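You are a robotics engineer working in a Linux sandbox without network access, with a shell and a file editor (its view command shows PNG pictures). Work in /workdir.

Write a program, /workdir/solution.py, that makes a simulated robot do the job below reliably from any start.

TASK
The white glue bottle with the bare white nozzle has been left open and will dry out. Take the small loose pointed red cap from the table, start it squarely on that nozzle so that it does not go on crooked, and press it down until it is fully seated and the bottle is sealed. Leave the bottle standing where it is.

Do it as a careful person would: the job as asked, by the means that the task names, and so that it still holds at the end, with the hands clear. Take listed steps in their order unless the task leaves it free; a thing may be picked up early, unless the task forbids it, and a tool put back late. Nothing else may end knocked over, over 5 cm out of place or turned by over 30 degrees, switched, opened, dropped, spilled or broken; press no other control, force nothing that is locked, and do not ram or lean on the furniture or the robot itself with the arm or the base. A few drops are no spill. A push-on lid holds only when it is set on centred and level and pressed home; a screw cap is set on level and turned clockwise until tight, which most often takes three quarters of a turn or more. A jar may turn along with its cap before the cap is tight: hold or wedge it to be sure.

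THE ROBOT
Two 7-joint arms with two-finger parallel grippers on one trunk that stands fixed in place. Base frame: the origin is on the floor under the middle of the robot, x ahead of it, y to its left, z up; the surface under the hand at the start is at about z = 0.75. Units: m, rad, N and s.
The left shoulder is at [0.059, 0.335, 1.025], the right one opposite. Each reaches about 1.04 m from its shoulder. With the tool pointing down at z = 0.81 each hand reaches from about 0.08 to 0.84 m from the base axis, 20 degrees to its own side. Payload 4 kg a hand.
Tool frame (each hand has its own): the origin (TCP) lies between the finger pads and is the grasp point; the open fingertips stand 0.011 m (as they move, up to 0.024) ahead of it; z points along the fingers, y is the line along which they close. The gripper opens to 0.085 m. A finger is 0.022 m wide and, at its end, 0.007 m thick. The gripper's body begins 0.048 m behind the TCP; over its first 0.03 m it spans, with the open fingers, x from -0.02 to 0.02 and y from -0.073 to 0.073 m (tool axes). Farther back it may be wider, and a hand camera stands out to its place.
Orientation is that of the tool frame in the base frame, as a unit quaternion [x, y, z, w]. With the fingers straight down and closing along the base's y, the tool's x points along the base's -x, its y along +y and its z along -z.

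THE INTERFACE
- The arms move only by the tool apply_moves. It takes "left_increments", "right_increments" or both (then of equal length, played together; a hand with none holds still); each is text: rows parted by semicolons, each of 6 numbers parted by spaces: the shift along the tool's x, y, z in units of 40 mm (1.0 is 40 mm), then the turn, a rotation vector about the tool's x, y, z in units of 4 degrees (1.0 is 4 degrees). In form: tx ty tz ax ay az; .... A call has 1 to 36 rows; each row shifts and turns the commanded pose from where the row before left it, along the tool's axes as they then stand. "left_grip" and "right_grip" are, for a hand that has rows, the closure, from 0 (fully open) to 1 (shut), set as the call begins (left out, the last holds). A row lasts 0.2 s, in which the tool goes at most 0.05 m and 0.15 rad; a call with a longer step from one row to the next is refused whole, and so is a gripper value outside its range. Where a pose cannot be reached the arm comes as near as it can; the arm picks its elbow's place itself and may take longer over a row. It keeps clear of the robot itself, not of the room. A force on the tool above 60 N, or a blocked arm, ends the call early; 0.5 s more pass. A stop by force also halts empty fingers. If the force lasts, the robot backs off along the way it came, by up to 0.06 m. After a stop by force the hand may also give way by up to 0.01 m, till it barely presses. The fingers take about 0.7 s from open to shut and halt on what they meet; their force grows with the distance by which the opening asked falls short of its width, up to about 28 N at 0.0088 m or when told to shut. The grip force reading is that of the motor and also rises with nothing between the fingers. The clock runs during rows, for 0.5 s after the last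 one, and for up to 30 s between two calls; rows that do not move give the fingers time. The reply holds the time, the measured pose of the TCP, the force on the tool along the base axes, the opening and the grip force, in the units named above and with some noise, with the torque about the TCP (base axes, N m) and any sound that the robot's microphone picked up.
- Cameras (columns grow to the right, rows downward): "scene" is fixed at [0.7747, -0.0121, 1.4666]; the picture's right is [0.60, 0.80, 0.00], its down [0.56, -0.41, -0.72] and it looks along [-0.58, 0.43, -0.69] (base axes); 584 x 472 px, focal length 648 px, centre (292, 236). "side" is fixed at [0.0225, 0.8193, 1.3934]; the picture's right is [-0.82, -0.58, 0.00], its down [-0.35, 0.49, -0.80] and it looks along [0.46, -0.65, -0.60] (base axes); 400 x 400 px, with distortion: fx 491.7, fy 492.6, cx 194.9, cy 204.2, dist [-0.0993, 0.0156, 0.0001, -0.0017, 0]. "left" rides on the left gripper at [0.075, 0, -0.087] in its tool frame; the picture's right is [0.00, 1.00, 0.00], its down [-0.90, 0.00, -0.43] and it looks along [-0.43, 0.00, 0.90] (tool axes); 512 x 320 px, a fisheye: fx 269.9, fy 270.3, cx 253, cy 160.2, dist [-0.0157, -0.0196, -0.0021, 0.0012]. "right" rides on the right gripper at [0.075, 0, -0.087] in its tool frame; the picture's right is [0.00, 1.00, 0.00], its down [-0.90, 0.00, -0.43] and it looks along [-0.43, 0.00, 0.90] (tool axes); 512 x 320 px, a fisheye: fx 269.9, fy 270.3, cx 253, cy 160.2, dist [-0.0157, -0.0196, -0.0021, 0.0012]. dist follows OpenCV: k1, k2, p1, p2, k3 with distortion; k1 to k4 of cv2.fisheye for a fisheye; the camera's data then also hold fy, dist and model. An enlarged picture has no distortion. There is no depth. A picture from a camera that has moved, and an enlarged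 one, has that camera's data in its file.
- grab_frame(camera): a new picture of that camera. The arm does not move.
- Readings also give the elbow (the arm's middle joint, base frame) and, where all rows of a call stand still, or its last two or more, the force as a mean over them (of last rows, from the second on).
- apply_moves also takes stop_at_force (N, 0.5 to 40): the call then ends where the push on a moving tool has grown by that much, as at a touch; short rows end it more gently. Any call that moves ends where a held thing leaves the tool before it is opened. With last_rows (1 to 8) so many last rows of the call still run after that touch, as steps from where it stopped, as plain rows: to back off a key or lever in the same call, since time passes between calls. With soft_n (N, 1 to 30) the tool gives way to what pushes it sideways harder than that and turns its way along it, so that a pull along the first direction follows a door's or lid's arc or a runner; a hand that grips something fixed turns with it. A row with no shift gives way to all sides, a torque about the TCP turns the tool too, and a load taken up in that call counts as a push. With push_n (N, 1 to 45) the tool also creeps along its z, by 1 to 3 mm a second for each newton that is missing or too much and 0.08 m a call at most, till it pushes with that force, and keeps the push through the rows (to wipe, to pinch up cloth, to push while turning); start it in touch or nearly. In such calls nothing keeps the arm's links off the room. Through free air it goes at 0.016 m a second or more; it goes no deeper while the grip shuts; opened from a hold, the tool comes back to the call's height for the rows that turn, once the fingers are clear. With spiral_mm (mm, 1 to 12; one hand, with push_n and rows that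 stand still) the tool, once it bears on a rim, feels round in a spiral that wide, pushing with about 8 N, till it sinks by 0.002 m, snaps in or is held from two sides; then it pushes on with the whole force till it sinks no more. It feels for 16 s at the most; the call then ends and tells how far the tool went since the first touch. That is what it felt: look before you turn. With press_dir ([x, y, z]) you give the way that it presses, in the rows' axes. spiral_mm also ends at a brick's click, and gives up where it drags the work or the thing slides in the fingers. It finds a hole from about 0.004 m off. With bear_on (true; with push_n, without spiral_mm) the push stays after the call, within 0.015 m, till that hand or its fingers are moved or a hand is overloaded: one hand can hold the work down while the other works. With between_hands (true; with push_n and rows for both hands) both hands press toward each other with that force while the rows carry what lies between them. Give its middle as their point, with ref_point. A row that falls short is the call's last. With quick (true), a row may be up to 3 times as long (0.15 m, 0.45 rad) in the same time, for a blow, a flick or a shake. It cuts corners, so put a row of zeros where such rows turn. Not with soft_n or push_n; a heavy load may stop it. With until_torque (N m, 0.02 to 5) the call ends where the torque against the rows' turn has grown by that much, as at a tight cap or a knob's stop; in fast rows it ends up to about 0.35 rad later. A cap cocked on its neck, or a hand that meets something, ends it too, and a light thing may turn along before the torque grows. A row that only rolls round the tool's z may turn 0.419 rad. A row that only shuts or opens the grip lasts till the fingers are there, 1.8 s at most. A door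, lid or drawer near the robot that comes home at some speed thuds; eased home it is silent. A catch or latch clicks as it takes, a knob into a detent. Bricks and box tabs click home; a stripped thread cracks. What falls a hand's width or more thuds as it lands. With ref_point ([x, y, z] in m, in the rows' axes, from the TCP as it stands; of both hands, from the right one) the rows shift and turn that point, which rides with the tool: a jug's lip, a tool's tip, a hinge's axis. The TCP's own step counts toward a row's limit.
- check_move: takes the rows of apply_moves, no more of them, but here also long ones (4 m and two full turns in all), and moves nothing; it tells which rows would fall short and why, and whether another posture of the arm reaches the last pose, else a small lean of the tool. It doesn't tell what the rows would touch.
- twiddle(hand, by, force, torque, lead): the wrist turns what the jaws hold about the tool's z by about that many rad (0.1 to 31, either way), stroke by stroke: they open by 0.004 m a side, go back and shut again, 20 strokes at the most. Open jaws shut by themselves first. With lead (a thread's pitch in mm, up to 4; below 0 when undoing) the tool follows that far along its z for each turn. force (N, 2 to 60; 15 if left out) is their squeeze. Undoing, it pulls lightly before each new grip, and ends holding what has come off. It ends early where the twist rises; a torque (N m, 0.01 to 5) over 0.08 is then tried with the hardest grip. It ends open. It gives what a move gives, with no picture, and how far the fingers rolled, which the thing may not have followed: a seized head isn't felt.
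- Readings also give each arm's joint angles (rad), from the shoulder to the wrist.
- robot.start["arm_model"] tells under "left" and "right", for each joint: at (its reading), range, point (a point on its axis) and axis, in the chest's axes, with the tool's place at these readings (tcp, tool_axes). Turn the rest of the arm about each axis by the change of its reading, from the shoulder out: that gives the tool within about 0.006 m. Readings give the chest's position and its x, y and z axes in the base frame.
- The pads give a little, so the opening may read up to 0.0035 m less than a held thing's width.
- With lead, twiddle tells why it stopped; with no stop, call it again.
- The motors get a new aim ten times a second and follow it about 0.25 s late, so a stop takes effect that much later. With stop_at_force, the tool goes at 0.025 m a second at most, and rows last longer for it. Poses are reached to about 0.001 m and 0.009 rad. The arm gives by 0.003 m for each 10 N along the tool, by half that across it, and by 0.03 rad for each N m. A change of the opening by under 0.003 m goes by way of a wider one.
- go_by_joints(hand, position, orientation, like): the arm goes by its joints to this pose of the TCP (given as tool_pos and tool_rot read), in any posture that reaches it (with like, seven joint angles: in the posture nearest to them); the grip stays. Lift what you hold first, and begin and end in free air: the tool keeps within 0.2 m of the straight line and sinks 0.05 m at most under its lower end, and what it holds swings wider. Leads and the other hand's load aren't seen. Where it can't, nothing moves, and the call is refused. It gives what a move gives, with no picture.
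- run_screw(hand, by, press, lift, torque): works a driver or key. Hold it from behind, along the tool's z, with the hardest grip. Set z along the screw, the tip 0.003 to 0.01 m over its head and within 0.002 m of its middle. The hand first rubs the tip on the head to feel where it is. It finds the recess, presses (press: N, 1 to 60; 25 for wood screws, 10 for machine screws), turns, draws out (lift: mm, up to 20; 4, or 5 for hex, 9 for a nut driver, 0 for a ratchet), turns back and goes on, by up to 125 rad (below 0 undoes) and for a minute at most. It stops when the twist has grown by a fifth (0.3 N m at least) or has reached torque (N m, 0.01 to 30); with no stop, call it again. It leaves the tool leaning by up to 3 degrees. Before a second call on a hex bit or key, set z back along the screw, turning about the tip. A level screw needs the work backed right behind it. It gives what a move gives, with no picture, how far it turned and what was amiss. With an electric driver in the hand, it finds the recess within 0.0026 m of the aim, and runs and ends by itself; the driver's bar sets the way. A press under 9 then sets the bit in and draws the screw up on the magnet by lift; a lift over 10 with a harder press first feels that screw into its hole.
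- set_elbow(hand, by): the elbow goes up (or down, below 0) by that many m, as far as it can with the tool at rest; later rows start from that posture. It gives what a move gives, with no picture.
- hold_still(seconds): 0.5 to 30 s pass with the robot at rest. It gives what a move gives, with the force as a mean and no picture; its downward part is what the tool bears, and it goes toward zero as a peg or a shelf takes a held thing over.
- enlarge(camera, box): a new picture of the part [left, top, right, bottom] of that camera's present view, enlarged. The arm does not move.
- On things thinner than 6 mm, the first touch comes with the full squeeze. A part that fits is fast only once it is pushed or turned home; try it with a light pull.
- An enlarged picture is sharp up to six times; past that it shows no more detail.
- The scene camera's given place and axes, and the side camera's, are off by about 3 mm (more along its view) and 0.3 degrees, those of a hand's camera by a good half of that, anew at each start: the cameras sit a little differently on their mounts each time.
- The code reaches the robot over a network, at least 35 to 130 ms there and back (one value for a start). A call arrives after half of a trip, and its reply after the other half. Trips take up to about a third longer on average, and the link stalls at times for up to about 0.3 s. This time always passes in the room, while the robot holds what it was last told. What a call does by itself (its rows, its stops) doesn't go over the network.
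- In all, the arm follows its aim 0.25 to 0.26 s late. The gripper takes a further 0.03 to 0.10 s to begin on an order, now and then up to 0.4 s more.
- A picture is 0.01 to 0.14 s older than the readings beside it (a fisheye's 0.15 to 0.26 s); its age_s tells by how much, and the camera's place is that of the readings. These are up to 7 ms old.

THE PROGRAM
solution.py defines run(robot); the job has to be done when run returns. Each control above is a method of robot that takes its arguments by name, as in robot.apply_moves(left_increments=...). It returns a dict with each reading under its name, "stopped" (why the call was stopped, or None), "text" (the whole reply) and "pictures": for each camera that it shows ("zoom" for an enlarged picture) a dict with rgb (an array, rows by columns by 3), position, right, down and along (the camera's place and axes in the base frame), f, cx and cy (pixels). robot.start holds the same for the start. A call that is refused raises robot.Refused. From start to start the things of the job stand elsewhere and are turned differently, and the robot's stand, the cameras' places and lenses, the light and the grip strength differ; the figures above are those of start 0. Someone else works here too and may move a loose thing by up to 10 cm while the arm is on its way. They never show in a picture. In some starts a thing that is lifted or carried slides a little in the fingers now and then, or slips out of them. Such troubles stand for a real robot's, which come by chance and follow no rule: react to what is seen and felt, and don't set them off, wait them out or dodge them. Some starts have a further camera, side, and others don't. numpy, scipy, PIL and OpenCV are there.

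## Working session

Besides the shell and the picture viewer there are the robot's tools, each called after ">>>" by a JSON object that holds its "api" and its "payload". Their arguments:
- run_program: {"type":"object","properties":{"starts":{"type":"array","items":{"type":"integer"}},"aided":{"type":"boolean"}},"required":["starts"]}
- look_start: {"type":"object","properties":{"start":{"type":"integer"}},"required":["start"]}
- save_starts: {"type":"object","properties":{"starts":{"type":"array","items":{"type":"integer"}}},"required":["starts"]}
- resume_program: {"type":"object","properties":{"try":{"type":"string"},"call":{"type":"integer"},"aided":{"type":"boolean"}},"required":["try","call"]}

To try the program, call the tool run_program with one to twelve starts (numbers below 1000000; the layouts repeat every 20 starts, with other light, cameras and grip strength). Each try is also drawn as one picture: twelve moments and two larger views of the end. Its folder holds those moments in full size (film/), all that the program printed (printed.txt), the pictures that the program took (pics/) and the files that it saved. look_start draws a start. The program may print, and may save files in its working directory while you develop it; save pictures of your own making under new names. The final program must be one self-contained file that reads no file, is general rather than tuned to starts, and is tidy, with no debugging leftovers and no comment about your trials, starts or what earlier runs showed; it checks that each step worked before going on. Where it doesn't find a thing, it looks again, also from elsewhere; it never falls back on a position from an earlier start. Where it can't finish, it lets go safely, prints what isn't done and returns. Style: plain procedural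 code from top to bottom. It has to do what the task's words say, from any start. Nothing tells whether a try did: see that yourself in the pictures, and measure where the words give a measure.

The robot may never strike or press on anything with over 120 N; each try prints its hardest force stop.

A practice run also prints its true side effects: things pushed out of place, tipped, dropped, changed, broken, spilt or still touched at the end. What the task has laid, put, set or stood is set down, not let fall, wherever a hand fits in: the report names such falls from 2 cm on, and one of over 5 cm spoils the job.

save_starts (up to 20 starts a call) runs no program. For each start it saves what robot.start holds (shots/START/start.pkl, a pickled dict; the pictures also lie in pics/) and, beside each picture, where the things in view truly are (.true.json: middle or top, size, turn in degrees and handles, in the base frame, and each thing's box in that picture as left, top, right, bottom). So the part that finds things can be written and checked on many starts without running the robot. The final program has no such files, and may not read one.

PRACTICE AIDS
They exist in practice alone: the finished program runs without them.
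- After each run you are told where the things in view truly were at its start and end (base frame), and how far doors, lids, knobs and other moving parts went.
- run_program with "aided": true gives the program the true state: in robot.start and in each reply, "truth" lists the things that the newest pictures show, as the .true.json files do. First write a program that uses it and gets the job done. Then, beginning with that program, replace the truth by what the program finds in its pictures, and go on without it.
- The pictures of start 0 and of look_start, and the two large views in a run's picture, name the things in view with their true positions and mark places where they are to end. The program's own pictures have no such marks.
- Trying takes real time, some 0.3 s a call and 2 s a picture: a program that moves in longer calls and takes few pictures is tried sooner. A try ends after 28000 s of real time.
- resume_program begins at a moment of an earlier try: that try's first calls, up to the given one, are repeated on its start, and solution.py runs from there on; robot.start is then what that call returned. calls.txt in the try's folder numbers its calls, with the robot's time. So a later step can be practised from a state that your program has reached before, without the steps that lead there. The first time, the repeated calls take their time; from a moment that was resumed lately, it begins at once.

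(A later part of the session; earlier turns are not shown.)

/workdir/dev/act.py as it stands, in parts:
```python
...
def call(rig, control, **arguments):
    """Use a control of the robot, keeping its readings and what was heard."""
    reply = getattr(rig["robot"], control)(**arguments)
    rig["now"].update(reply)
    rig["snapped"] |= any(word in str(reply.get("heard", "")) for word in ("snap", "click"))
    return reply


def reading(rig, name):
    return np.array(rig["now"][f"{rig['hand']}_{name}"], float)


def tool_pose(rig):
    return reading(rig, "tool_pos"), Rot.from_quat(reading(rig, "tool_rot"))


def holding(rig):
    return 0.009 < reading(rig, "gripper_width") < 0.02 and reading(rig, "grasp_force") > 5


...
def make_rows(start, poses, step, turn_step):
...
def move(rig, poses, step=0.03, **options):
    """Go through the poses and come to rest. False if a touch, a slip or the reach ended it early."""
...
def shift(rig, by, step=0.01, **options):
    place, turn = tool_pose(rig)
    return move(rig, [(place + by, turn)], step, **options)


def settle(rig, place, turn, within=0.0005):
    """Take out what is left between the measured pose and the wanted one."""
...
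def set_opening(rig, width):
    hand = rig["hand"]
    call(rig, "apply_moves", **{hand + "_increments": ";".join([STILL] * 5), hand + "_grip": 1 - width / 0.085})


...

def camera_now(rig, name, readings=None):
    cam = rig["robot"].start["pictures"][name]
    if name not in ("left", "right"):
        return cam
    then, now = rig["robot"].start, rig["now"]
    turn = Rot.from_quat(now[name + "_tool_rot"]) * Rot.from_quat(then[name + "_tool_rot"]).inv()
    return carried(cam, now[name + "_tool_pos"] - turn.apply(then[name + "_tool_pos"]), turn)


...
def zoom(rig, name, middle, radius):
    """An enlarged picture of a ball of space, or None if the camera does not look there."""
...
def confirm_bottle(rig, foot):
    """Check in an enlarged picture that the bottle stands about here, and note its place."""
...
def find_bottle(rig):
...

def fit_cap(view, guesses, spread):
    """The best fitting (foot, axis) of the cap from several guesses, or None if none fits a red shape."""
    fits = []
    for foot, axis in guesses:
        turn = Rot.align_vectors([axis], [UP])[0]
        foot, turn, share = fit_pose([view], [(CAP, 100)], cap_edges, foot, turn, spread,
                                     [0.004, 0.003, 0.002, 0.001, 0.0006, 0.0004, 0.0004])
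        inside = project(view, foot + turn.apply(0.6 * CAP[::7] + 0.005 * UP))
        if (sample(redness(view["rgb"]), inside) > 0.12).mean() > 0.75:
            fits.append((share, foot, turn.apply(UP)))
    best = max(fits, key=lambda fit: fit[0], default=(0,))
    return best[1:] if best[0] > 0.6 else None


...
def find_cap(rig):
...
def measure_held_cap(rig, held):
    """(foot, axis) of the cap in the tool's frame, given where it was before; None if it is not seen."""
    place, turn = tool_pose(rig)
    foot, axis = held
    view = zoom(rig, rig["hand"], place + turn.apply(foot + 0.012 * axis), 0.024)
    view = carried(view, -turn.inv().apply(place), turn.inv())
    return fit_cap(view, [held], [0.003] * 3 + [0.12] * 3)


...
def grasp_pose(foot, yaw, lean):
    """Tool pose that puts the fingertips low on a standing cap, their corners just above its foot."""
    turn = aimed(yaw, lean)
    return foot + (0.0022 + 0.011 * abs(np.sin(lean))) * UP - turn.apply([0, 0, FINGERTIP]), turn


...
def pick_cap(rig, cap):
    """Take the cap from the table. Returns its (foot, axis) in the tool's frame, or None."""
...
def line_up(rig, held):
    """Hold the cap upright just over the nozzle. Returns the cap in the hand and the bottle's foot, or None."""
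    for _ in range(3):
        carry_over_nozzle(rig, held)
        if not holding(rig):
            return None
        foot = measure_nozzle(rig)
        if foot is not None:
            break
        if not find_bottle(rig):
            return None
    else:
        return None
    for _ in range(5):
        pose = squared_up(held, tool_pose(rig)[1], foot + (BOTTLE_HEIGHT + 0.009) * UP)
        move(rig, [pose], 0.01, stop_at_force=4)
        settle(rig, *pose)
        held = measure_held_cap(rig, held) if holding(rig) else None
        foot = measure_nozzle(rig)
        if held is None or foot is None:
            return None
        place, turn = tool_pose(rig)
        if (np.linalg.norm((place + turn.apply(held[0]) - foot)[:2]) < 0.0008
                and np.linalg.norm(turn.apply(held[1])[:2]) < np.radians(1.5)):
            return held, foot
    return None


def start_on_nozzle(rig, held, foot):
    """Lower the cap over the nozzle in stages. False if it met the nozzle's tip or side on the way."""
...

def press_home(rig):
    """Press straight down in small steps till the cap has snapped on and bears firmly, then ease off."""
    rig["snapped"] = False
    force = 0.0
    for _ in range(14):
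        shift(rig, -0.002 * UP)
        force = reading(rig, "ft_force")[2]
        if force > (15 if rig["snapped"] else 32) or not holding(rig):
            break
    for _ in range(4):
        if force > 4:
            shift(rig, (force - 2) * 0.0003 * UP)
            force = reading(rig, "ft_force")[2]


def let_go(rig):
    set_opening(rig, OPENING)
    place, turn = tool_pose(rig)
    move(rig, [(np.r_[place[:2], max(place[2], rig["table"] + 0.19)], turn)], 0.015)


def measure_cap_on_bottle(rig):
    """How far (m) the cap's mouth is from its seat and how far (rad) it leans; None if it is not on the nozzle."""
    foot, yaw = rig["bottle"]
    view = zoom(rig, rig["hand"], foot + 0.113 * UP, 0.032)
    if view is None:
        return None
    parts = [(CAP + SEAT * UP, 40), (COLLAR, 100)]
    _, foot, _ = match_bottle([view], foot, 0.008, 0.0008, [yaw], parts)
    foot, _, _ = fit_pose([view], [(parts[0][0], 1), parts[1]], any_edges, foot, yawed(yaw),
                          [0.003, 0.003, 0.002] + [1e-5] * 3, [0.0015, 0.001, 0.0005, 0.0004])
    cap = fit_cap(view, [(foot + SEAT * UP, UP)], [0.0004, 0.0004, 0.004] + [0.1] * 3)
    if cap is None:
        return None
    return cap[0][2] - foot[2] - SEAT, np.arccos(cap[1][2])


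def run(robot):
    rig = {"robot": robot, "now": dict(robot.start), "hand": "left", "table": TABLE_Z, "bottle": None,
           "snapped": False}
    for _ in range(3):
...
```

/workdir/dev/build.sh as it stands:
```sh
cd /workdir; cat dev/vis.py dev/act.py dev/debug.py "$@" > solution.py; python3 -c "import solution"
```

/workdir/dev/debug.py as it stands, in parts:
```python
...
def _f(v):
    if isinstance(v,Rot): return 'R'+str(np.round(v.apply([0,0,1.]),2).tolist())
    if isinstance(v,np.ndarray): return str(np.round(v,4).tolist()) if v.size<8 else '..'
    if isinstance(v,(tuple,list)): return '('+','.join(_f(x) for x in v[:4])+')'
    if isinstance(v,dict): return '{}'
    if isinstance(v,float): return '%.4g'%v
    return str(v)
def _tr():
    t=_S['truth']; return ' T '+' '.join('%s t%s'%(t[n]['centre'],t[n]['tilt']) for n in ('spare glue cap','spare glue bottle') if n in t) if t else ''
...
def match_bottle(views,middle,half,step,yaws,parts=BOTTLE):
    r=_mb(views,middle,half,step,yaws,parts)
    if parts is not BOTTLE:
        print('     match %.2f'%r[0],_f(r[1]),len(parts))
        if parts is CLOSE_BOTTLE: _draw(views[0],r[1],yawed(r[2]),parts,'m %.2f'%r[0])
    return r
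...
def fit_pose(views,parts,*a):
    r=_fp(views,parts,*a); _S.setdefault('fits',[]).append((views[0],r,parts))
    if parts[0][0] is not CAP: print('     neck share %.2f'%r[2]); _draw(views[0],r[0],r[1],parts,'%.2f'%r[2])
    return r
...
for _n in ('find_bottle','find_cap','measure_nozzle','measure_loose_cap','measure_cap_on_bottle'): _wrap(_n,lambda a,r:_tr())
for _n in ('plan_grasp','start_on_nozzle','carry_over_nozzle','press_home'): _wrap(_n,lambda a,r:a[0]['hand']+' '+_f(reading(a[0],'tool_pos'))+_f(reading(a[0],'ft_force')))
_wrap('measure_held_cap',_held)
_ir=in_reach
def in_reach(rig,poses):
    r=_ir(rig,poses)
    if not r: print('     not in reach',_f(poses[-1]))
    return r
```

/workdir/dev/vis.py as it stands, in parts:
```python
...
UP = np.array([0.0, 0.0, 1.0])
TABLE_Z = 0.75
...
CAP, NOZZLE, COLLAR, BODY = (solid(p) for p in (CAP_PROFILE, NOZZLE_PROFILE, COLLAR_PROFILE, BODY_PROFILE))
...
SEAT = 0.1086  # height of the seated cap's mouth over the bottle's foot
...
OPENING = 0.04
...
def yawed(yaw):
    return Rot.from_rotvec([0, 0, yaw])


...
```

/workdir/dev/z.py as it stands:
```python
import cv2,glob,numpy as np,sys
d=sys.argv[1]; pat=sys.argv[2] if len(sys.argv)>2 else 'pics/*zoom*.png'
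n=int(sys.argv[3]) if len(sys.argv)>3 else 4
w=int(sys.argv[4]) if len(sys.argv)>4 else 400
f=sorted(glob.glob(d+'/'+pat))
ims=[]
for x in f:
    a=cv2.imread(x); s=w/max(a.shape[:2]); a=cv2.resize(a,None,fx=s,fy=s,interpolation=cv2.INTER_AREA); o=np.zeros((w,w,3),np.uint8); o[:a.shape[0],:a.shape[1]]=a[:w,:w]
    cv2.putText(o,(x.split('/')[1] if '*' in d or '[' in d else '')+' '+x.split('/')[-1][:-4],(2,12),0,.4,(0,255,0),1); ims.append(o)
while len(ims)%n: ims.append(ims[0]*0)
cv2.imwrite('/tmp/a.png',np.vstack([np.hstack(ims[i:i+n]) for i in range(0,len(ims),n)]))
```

View /tmp/a.png

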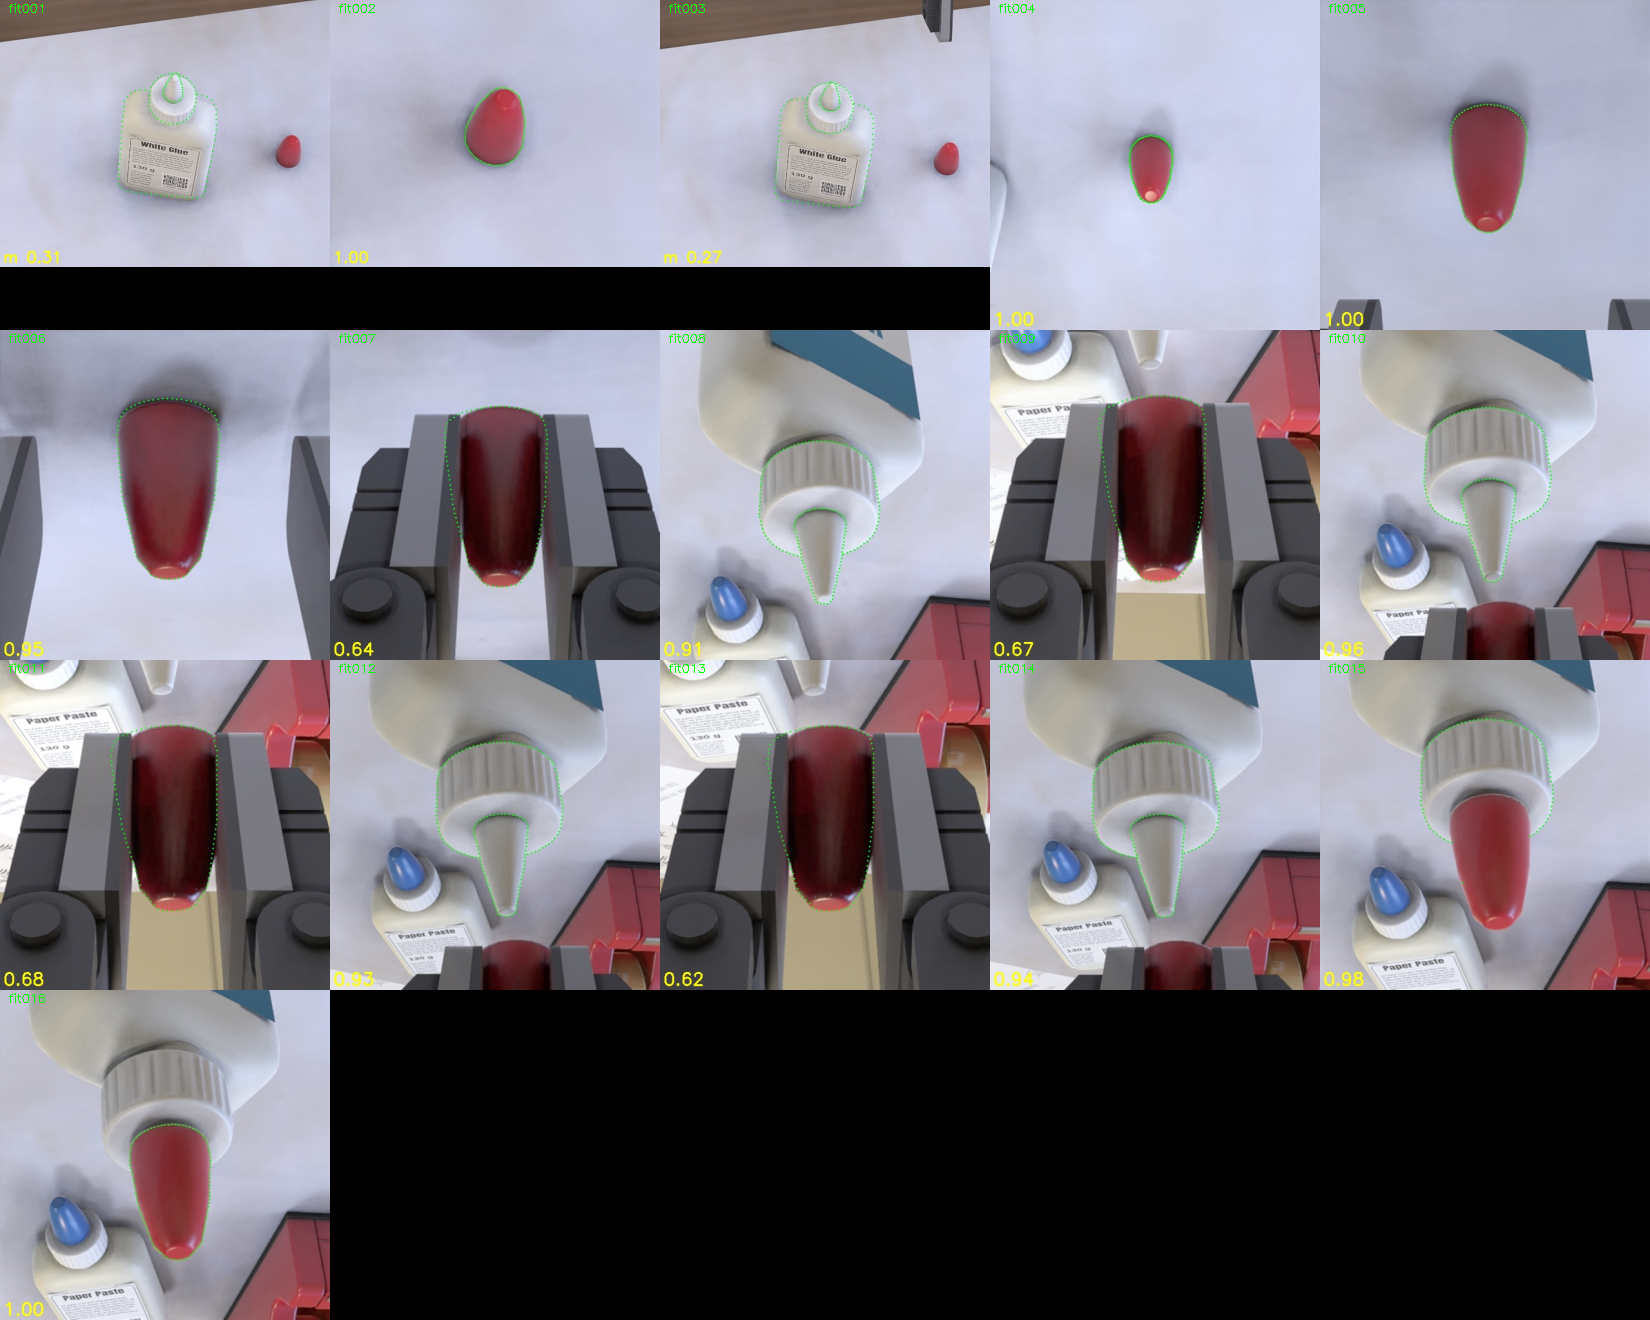

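```bash
cd /workdir; cat > dev/shim.py <<'EOF'


class Shim:
    def __init__(s,robot,n):
        s._r=robot; s.start=pickle.load(open('/workdir/shots/%d/start.pkl'%n,'rb')); s.Refused=robot.Refused
    def __getattr__(s,k): return getattr(s._r,k)
def mkrig(robot,n,hand):
    rig={"robot":Shim(robot,n),"now":dict(robot.start),"hand":hand,"table":TABLE_Z,"bottle":None,"snapped":False}
    call(rig,'hold_still',seconds=0.5)
    return rig
def state(rig,tag):
    print(tag,_f(reading(rig,'tool_pos')),_f(reading(rig,'ft_force')),reading(rig,'gripper_width'),reading(rig,'grasp_force'),_tr())
EOF
cat > dev/e1.py <<'EOF'
def run(robot):
    rig=mkrig(robot,5,'left')
    rig['bottle']=np.array([0.6776,-0.0204,0.75]),0.0
    confirm_bottle(rig,np.array([0.6714,-0.0132,0.75]))
    foot=np.array([0.6776,-0.0204,0.7487])
    p,R=tool_pose(rig); z=R.apply([0,0,1.]); yaw=np.arctan2(z[1],z[0])
    print('yaw',yaw,R.as_matrix().round(2).tolist())
    place,turn=grasp_pose(foot+(SEAT+0.003)*UP,yaw,0.52)
    place=place+turn.apply([0,-0.0005,0])
    move(rig,[(place+0.03*UP,turn)]); move(rig,[(place,turn)],0.01,stop_at_force=4); settle(rig,place,turn)
    state(rig,'open'); zoom(rig,'left',foot+0.115*UP,0.03)
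    set_opening(rig,0); state(rig,'shut'); zoom(rig,'left',foot+0.115*UP,0.03)
    for i in range(10):
        shift(rig,-0.0015*UP); state(rig,'press')
        if reading(rig,'ft_force')[2]>22: break
    print([k for k in rig['now'] if not k.startswith(('left','right'))], rig['now'].get('heard'), rig['snapped'])
    zoom(rig,'left',foot+0.115*UP,0.03)
    shift(rig,0.008*UP);state(rig,'eased')
    let_go(rig); state(rig,'gone')
    rig['bottle']=np.r_[foot[:2],0.75],rig['bottle'][1]
    measure_cap_on_bottle(rig)
EOF
bash dev/build.sh dev/shim.py dev/e1.py
```

```text
(no output)
```

>>> {"api": "resume_program", "payload": {"try": "008_start5", "call": 72, "aided": true}}

```text
start 5: the program ran to its end; ended at 112 s after 25 calls; force stops 0; side effects: none; picture: runs/009_start5/film.png
truly, at the start (base frame, m): spare glue bottle middle [0.675, -0.019, 0.814], turned 24.0 degrees; count key middle [0.712, -0.223, 0.804], slid to -0.0 (shut 0.0, open 0.006); clear key middle [0.728, -0.207, 0.803], slid to -0.0 (shut 0.0, open 0.006); tally counter middle [0.721, -0.219, 0.773], turned 45.0 degrees; batch card middle [0.624, -0.349, 0.75], turned -163.0 degrees; paste cap middle [0.803, -0.147, 0.765], turned 67.0 degrees; rubber stamp middle [0.62, -0.448, 0.789], turned 107.0 degrees; spare glue cap middle [0.735, 0.042, 0.763], turned 45.0 degrees; ink pad middle [0.527, -0.478, 0.758], turned 45.0 degrees; paper paste bottle middle [0.856, -0.169, 0.765], turned 67.0 degrees
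truly, at the end (base frame, m): spare glue bottle middle [0.677, -0.02, 0.814], turned 24.0 degrees; spare glue cap middle [0.677, -0.02, 0.872], turned 85.0 degrees; clear key middle [0.728, -0.207, 0.803], slid to -0.0 (shut 0.0, open 0.006); count key middle [0.712, -0.223, 0.804], slid to -0.0 (shut 0.0, open 0.006); paste cap middle [0.803, -0.147, 0.765], turned 67.0 degrees; tally counter middle [0.721, -0.219, 0.773], turned 45.0 degrees; paper paste bottle middle [0.856, -0.169, 0.765], turned 67.0 degrees; tape dispenser middle [0.953, -0.098, 0.782], turned 137.0 degrees; tape roll middle [0.966, -0.11, 0.802], turned to -0.0 degrees (shut 0.0, open 360.0); batch card middle [0.624, -0.349, 0.75], turned -163.0 degrees; ink pad middle [0.527, -0.478, 0.758], turned 45.0 degrees; rubber stamp middle [0.62, -0.448, 0.789], turned 107.0 degrees
truly, parts that move: count key slides from 0 (shut) to 6 (open) mm: -0 at the start, -0 to -0 on the way, -0 at the end; clear key slides from 0 (shut) to 6 (open) mm: -0 at the start, -0 to -0 on the way, -0 at the end; tape roll turns from 0 (shut) to 360 (open) degrees: -0 at the start, -0 to -0 on the way, -0 at the end
     match 0.21 [0.673, -0.0164, 0.75] 3
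yaw -0.4265925373071624 [[-0.67, 0.51, 0.54], [0.45, 0.86, -0.25], [-0.59, 0.08, -0.8]]
open [0.6665, -0.0159, 0.8886] [0.1, -0.4, 0.3] 0.0406 0.1  T [0.676, -0.02, 0.872] t0 [0.676, -0.02, 0.814] t0
shut [0.6666, -0.0158, 0.8886] [1.0, -0.2, -0.6] 0.0136 21.9  T [0.676, -0.02, 0.872] t0 [0.676, -0.02, 0.815] t0
press [0.6669, -0.0155, 0.8886] [-1.3, -0.4, 1.8] 0.0136 21.9  T [0.676, -0.02, 0.872] t0 [0.676, -0.02, 0.815] t0
press [0.667, -0.0155, 0.8886] [-1.8, 0.3, 4.5] 0.0136 21.8  T [0.676, -0.02, 0.872] t0 [0.676, -0.02, 0.815] t0
press [0.6671, -0.0154, 0.8883] [-2.3, -0.9, 6.6] 0.0136 21.8  T [0.676, -0.02, 0.872] t0 [0.676, -0.02, 0.815] t0
press [0.6672, -0.0155, 0.8883] [-2.6, -0.5, 6.7] 0.0136 22.0  T [0.676, -0.02, 0.872] t0 [0.676, -0.02, 0.815] t0
press [0.6673, -0.0158, 0.8883] [-1.9, 0.6, 9.1] 0.0136 21.9  T [0.676, -0.02, 0.872] t0 [0.676, -0.02, 0.815] t0
press [0.6671, -0.0154, 0.8882] [-2.3, 0.2, 11.2] 0.0136 21.6  T [0.676, -0.02, 0.872] t0 [0.676, -0.02, 0.814] t0
press [0.6673, -0.0162, 0.8883] [-3.3, 0.6, 13.9] 0.0136 21.2  T [0.677, -0.021, 0.872] t0 [0.677, -0.02, 0.815] t0
press [0.6674, -0.0164, 0.8882] [-2.8, 1.7, 14.7] 0.0136 22.0  T [0.677, -0.021, 0.872] t0 [0.677, -0.02, 0.815] t1
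press [0.6677, -0.0167, 0.8882] [-3.2, 1.6, 16.9] 0.0136 21.8  T [0.677, -0.021, 0.872] t0 [0.677, -0.021, 0.815] t1
press [0.6675, -0.0165, 0.8881] [-2.2, 1.9, 18.5] 0.0136 21.8  T [0.677, -0.021, 0.872] t0 [0.677, -0.02, 0.815] t0
['stopped', 'text', 'time_s', 'chest position', 'chest axes', 'truth', 'pictures', 'arm_model', '3.23 times; it has an f, cx and cy of its own', '4.05 times; it has an f, cx and cy of its own'] None False
eased [0.6673, -0.0158, 0.8881] [-0.5, 0.1, 9.0] 0.0136 21.7  T [0.677, -0.02, 0.872] t0 [0.677, -0.02, 0.814] t0
gone [0.667, -0.0159, 0.933] [-0.2, 0.1, -0.7] 0.0404 0.1  T [0.677, -0.02, 0.872] t0 [0.677, -0.02, 0.814] t0
     match 0.38 [0.6776, -0.0204, 0.75] 2
     neck share 0.89
     cap shares [1.0]
112.0 measure_cap_on_bottle (0.0005484,0.03165)  T [0.677, -0.02, 0.872] t0 [0.677, -0.02, 0.814] t0
```

```bash
cd /workdir; ls runs/009_start5 runs/009_start5/pics | head -70; cat runs/009_start5/calls.txt | tail -30; grep -n -i -B3 -A3 "snap" runs/005_start0/printed.txt | cut -c1-250| head -40; python3 dev/z.py runs/009_start5 'pics/*zoom*.png' 3 500
```

```text
runs/009_start5:
calls.txt
film
film.png
fit001.jpg
fit002.jpg
fit003.jpg
pics
printed.txt
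solution.py

runs/009_start5/pics:
088_zoom.json
088_zoom.png
095_zoom.json
095_zoom.png
098_zoom.json
098_zoom.png
111_zoom.json
111_zoom.png
115_zoom.json
115_zoom.png
68 76.8 s apply_moves
69 78.0 s apply_moves
70 79.3 s apply_moves
71 81.5 s apply_moves
72 83.2 s apply_moves
73 84.4 s hold_still
74 84.5 s enlarge
75 86.2 s apply_moves
76 88.4 s apply_moves
77 89.6 s apply_moves
78 90.8 s apply_moves
79 92.0 s apply_moves
80 92.1 s enlarge
81 94.2 s apply_moves
82 94.3 s enlarge
83 95.5 s apply_moves
84 96.7 s apply_moves
85 97.9 s apply_moves
86 99.1 s apply_moves
87 100.3 s apply_moves
88 101.5 s apply_moves
89 102.7 s apply_moves
90 103.9 s apply_moves
91 105.2 s apply_moves
92 106.4 s apply_moves
93 106.5 s enlarge
94 107.7 s apply_moves
95 110.1 s apply_moves
96 112.0 s apply_moves
97 112.1 s enlarge
67-left joints allow a turn about the tool's z of: [6.283, -1.047]
68-chest position: [-0.0005, -0.0003, 1.0248]
69-chest axes: [[1.0, 0.0, 0.0004], [0.0, 1.0, 0.0003], [-0.0004, -0.0003, 1.0]]
70:heard: snap
71-still [0.4368, 0.2931, 0.8856] [1.8 0.1 8. ] [0.002, 0.984, -0.002, 0.178] [-4.3, -2.0, 23.7] [-0.07, 0.01, -0.08] 0.015 27.7
72-{'position': array([0.336 , 0.2933, 0.9411]), 'right': array([ 0.0033,  1.    , -0.0033]), 'down': array([6.949e-01, 2.000e-04, 7.191e-01]), 'along': array([ 0.7192, -0.0047, -0.6948]), 'f': 1039.7, 'cx': 255.8, 'cy': -18.8, 'age_s': 0.225, 'rgb':
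73-both [([0.444, 0.293, 0.871], 2), ([0.443, 0.293, 0.815], 0)]
```

View /tmp/a.png

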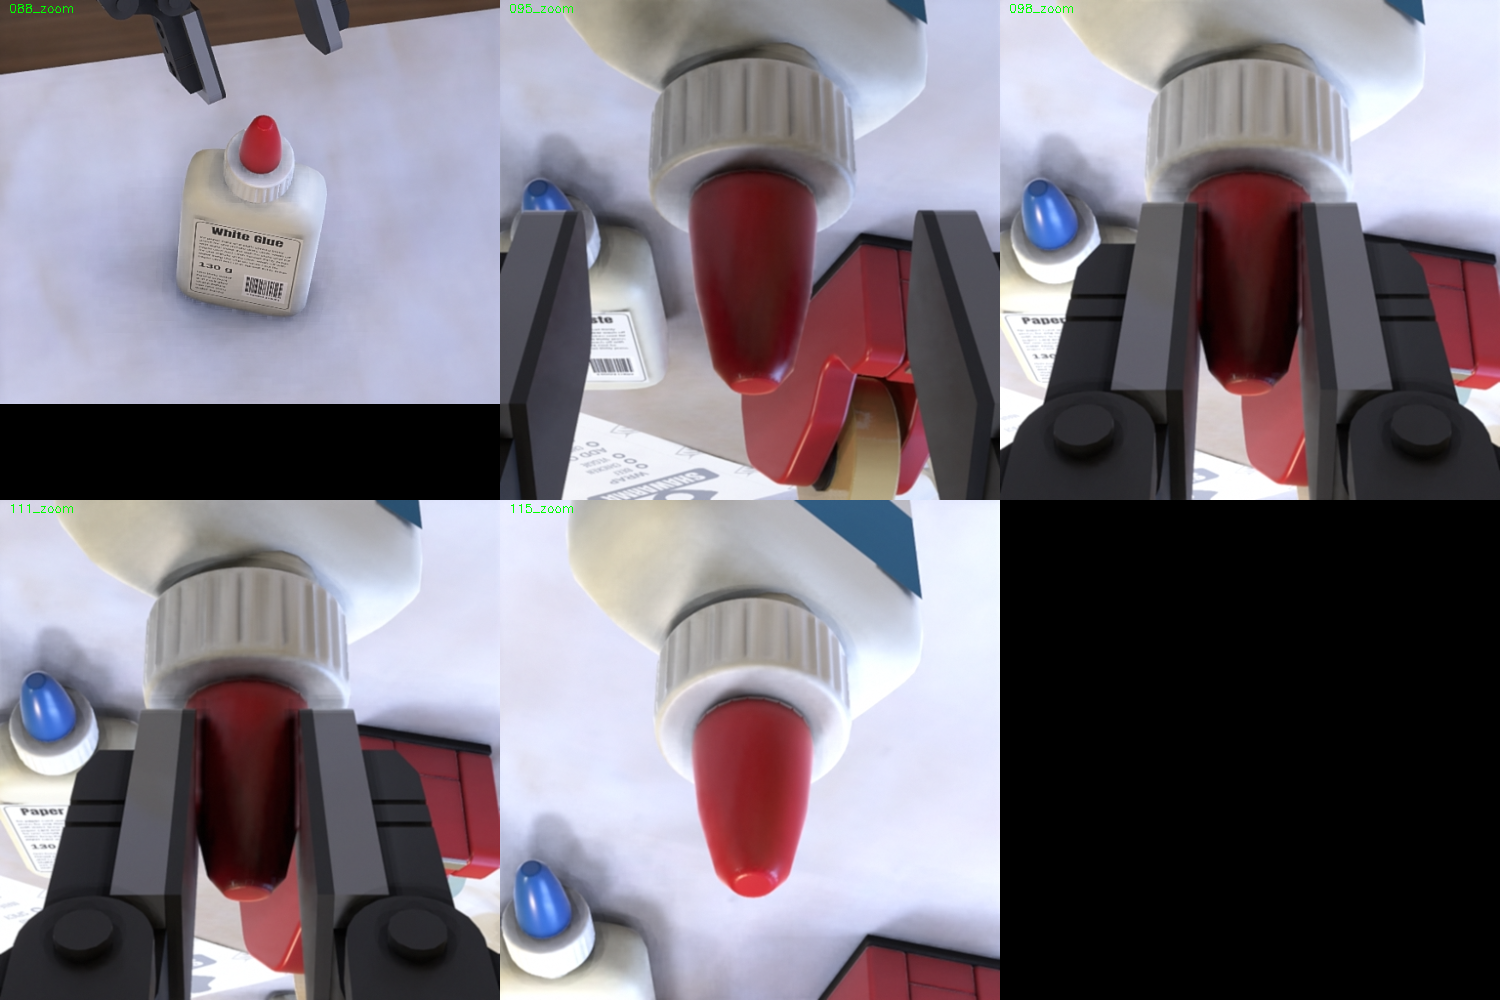

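```bash
cd /workdir; python3 - <<'EOF'
import re
s=open('dev/act.py').read()
s=s.replace('''    rig["snapped"] |= any(word in str(reply.get("heard", "")) for word in ("snap", "click"))
''','''    rig["snapped"] |= any(line.startswith("heard") and "snap" in line for line in reply["text"].split("\\n"))
''')
s=s.replace("def camera_now(rig, name, readings=None):","def camera_now(rig, name):")
s=s.replace('''def fit_cap(view, guesses, spread):
    """The best fitting (foot, axis) of the cap from several guesses, or None if none fits a red shape."""
    fits = []
    for foot, axis in guesses:
        turn = Rot.align_vectors([axis], [UP])[0]
        foot, turn, share = fit_pose([view], [(CAP, 100)], cap_edges, foot, turn, spread,
                                     [0.004, 0.003, 0.002, 0.001, 0.0006, 0.0004, 0.0004])
''','''def fit_cap(view, guesses, spread, width=1.0):
    """The best fitting (foot, axis) of the cap from several guesses, or None if none fits a red shape.

    width is the gap, along the y axis of the view's frame, of pads that hide the cap's sides.
    """
    fits = []
    for foot, axis in guesses:
        turn = Rot.align_vectors([axis], [UP])[0]
        shape = turn.apply(CAP)
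        shape[:, 1] = np.clip(shape[:, 1], 0.005 * axis[1] - width / 2, 0.005 * axis[1] + width / 2)
        foot, turn, share = fit_pose([view], [(turn.inv().apply(shape), 100)], cap_edges, foot, turn, spread,
                                     [0.004, 0.003, 0.002, 0.001, 0.0006, 0.0004, 0.0004])
''')
s=s.replace('''    return fit_cap(view, [held], [0.003] * 3 + [0.12] * 3)
''','''    return fit_cap(view, [held], [0.002] * 3 + [0.05] * 3, reading(rig, "gripper_width"))
''')
i=s.index("def press_home(rig):")
s=s[:i]+'''def press_home(rig):
    """Press straight down in small steps till the cap has snapped on and bears firmly, then ease off."""
    start = tool_pose(rig)[0]
    force = 0.0
    for _ in range(14):
        shift(rig, np.r_[(start - tool_pose(rig)[0])[:2], -0.0025])
        force = reading(rig, "ft_force")[2]
        print("      press", round(force, 1), np.round(tool_pose(rig)[0] - start, 4), rig["snapped"], _tr())
        if force > (15 if rig["snapped"] else 32) or not holding(rig):
            break
    for _ in range(6):
        if force > 2.5:
            shift(rig, np.r_[(start - tool_pose(rig)[0])[:2], 0.0004 * (force - 1)])
            force = reading(rig, "ft_force")[2]


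def let_go(rig, height):
    set_opening(rig, OPENING)
    place, turn = tool_pose(rig)
    move(rig, [(np.r_[place[:2], max(place[2], rig["table"] + height)], turn)], 0.015)


def measure_cap_on_bottle(rig):
    """The bottle's foot, how far (m) the cap's mouth is from its seat and how far (rad) it leans; or None."""
    foot, yaw = rig["bottle"]
    view = zoom(rig, rig["hand"], foot + 0.113 * UP, 0.032)
    if view is None:
        return None
    parts = [(CAP + SEAT * UP, 40), (COLLAR, 100)]
    _, foot, _ = match_bottle([view], foot, 0.008, 0.0008, [yaw], parts)
    foot, _, _ = fit_pose([view], [(parts[0][0], 1), parts[1]], any_edges, foot, yawed(yaw),
                          [0.003, 0.003, 0.002] + [1e-5] * 3, [0.0015, 0.001, 0.0005, 0.0004])
    cap = fit_cap(view, [(foot + SEAT * UP, UP)], [0.0004, 0.0004, 0.004] + [0.1] * 3)
    if cap is None:
        return None
    return foot, cap[0][2] - foot[2] - SEAT, np.arccos(cap[1][2])


def grip_on_nozzle(rig, foot, held):
    fingers = tool_pose(rig)[1].apply(UP)
    place, turn = grasp_pose(foot + (SEAT + 0.003) * UP, np.arctan2(fingers[1], fingers[0]), np.arccos(-fingers[2]))
    place = place - turn.apply([0, held[0][1], 0])
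    move(rig, [(place + 0.025 * UP, turn), (place, turn)], 0.008, stop_at_force=4)
    settle(rig, place, turn)
    set_opening(rig, 0)
    return holding(rig)


def run(robot):
    rig = {"robot": robot, "now": dict(robot.start), "hand": "left", "table": TABLE_Z, "bottle": None,
           "snapped": False}
    for _ in range(3):
        cap = find_cap(rig) if find_bottle(rig) else None
        if cap is None:
            break
        held = pick_cap(rig, cap)
        lined = line_up(rig, held) if held is not None else None
        if lined is not None and start_on_nozzle(rig, *lined):
            let_go(rig, 0.17)
            seen = measure_cap_on_bottle(rig)
            if seen is not None and grip_on_nozzle(rig, seen[0], lined[0]):
                press_home(rig)
            let_go(rig, 0.17)
            print("RESULT", rig["snapped"], _f(seen), _f(measure_cap_on_bottle(rig)))
            return
        if holding(rig):
            break
        let_go(rig, 0.17)
    print("RESULT not done")
'''
s=s.replace("np.radians(1.5)):","np.radians(4)):")
open('dev/act.py','w').write(s)
d=open('dev/debug.py').read()
d=d.replace("if parts[0][0] is not CAP:","if len(parts)>1:")
d=d.replace('''_ir=in_reach
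def in_reach(rig,poses):
    r=_ir(rig,poses)
    if not r: print('     not in reach',_f(poses[-1]))
    return r''','''_ir=in_reach
def in_reach(rig,poses):
    r=_ir(rig,poses)
    if not r:
        rows=make_rows(tool_pose(rig),poses,0.08,0.4)
        try: t=rig['robot'].check_move(**{rig['hand']+'_increments':';'.join(rows)})['text']
        except Exception as e: t=str(e)
        print('     not in reach',rig['hand'],_f(poses[-1]),len(rows),t[:300])
    return r
import builtins
_LOG=open('log.txt','w')
def print(*a):
    builtins.print(*a,file=_LOG,flush=True)
    if str(a[0]).startswith('RESULT'): builtins.print(*a)''')
d=d.replace("'press_home'):","'press_home','grip_on_nozzle'):")
open('dev/debug.py','w').write(d)
EOF
bash dev/build.sh
```

```text
(no output)
```

>>> {"api": "run_program", "payload": {"starts": [5,4], "aided": true}}

```text
start 5: the program ran to its end; ended at 79 s after 124 calls; force stops 0; side effects: spare glue/cap tipped; picture: runs/010_start5/film.png
truly, at the start (base frame, m): spare glue bottle middle [0.675, -0.019, 0.814], turned 24.0 degrees; count key middle [0.712, -0.223, 0.804], slid to -0.0 (shut 0.0, open 0.006); clear key middle [0.728, -0.207, 0.803], slid to -0.0 (shut 0.0, open 0.006); tally counter middle [0.721, -0.219, 0.773], turned 45.0 degrees; batch card middle [0.624, -0.349, 0.75], turned -163.0 degrees; paste cap middle [0.803, -0.147, 0.765], turned 67.0 degrees; rubber stamp middle [0.62, -0.448, 0.789], turned 107.0 degrees; spare glue cap middle [0.735, 0.042, 0.763], turned 45.0 degrees; ink pad middle [0.527, -0.478, 0.758], turned 45.0 degrees; paper paste bottle middle [0.856, -0.169, 0.765], turned 67.0 degrees
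truly, at the end (base frame, m): spare glue bottle middle [0.675, -0.019, 0.814], turned 24.0 degrees; ink pad middle [0.527, -0.478, 0.758], turned 45.0 degrees; rubber stamp middle [0.62, -0.448, 0.789], turned 107.0 degrees
truly, parts that move: count key slides from 0 (shut) to 6 (open) mm: -0 at the start, -0 to -0 on the way, -0 at the end; clear key slides from 0 (shut) to 6 (open) mm: -0 at the start, -0 to -0 on the way, -0 at the end; tape roll turns from 0 (shut) to 360 (open) degrees: -0 at the start, -0 to -0 on the way, -0 at the end
RESULT not done

start 4: the program ran to its end; ended at 89 s after 69 calls; force stops 0; side effects: none; picture: runs/010_start4/film.png
truly, at the start (base frame, m): spare glue bottle middle [0.545, -0.221, 0.814], turned 37.0 degrees; rubber stamp middle [0.62, -0.448, 0.789], turned 107.0 degrees; ink pad middle [0.527, -0.478, 0.758], turned 45.0 degrees; batch card middle [0.624, -0.349, 0.75], turned -163.0 degrees; spare glue cap middle [0.735, 0.042, 0.763], turned 45.0 degrees; count key middle [0.712, -0.223, 0.804], slid to -0.0 (shut 0.0, open 0.006); clear key middle [0.728, -0.207, 0.803], slid to -0.0 (shut 0.0, open 0.006); tally counter middle [0.721, -0.219, 0.773], turned 45.0 degrees; banded sleeve middle [0.861, -0.49, 0.789]; bundle's top sleeve middle [0.861, -0.492, 0.79]; banded sleeve middle [0.86, -0.489, 0.787]; green rubber band middle [0.869, -0.494, 0.781]; large sleeve bundle middle [0.873, -0.492, 0.769], turned 45.0 degrees; paste cap middle [0.803, -0.147, 0.765], turned 67.0 degrees
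truly, at the end (base frame, m): spare glue bottle middle [0.546, -0.221, 0.814], turned 37.0 degrees; spare glue cap middle [0.546, -0.221, 0.872], turned 23.0 degrees; count key middle [0.712, -0.223, 0.804], slid to -0.0 (shut 0.0, open 0.006); clear key middle [0.728, -0.207, 0.803], slid to -0.0 (shut 0.0, open 0.006); batch card middle [0.624, -0.349, 0.75], turned -163.0 degrees; tally counter middle [0.721, -0.219, 0.773], turned 45.0 degrees; rubber stamp middle [0.62, -0.448, 0.789], turned 107.0 degrees; paste cap middle [0.803, -0.147, 0.765], turned 67.0 degrees; ink pad middle [0.527, -0.478, 0.758], turned 45.0 degrees; paper paste bottle middle [0.856, -0.169, 0.765], turned 67.0 degrees; banded sleeve middle [0.86, -0.489, 0.787]; banded sleeve middle [0.861, -0.49, 0.789]; bundle's top sleeve middle [0.861, -0.492, 0.79]
truly, parts that move: count key slides from 0 (shut) to 6 (open) mm: -0 at the start, -0 to -0 on the way, -0 at the end; clear key slides from 0 (shut) to 6 (open) mm: -0 at the start, -0 to -0 on the way, -0 at the end; tape roll turns from 0 (shut) to 360 (open) degrees: -0 at the start, -0 to -0 on the way, -0 at the end
RESULT True ([0.5457, -0.2205, 0.7496],0.001947,0.04057) ([0.5458, -0.2202, 0.7494],-0.0003058,0.04127)
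```

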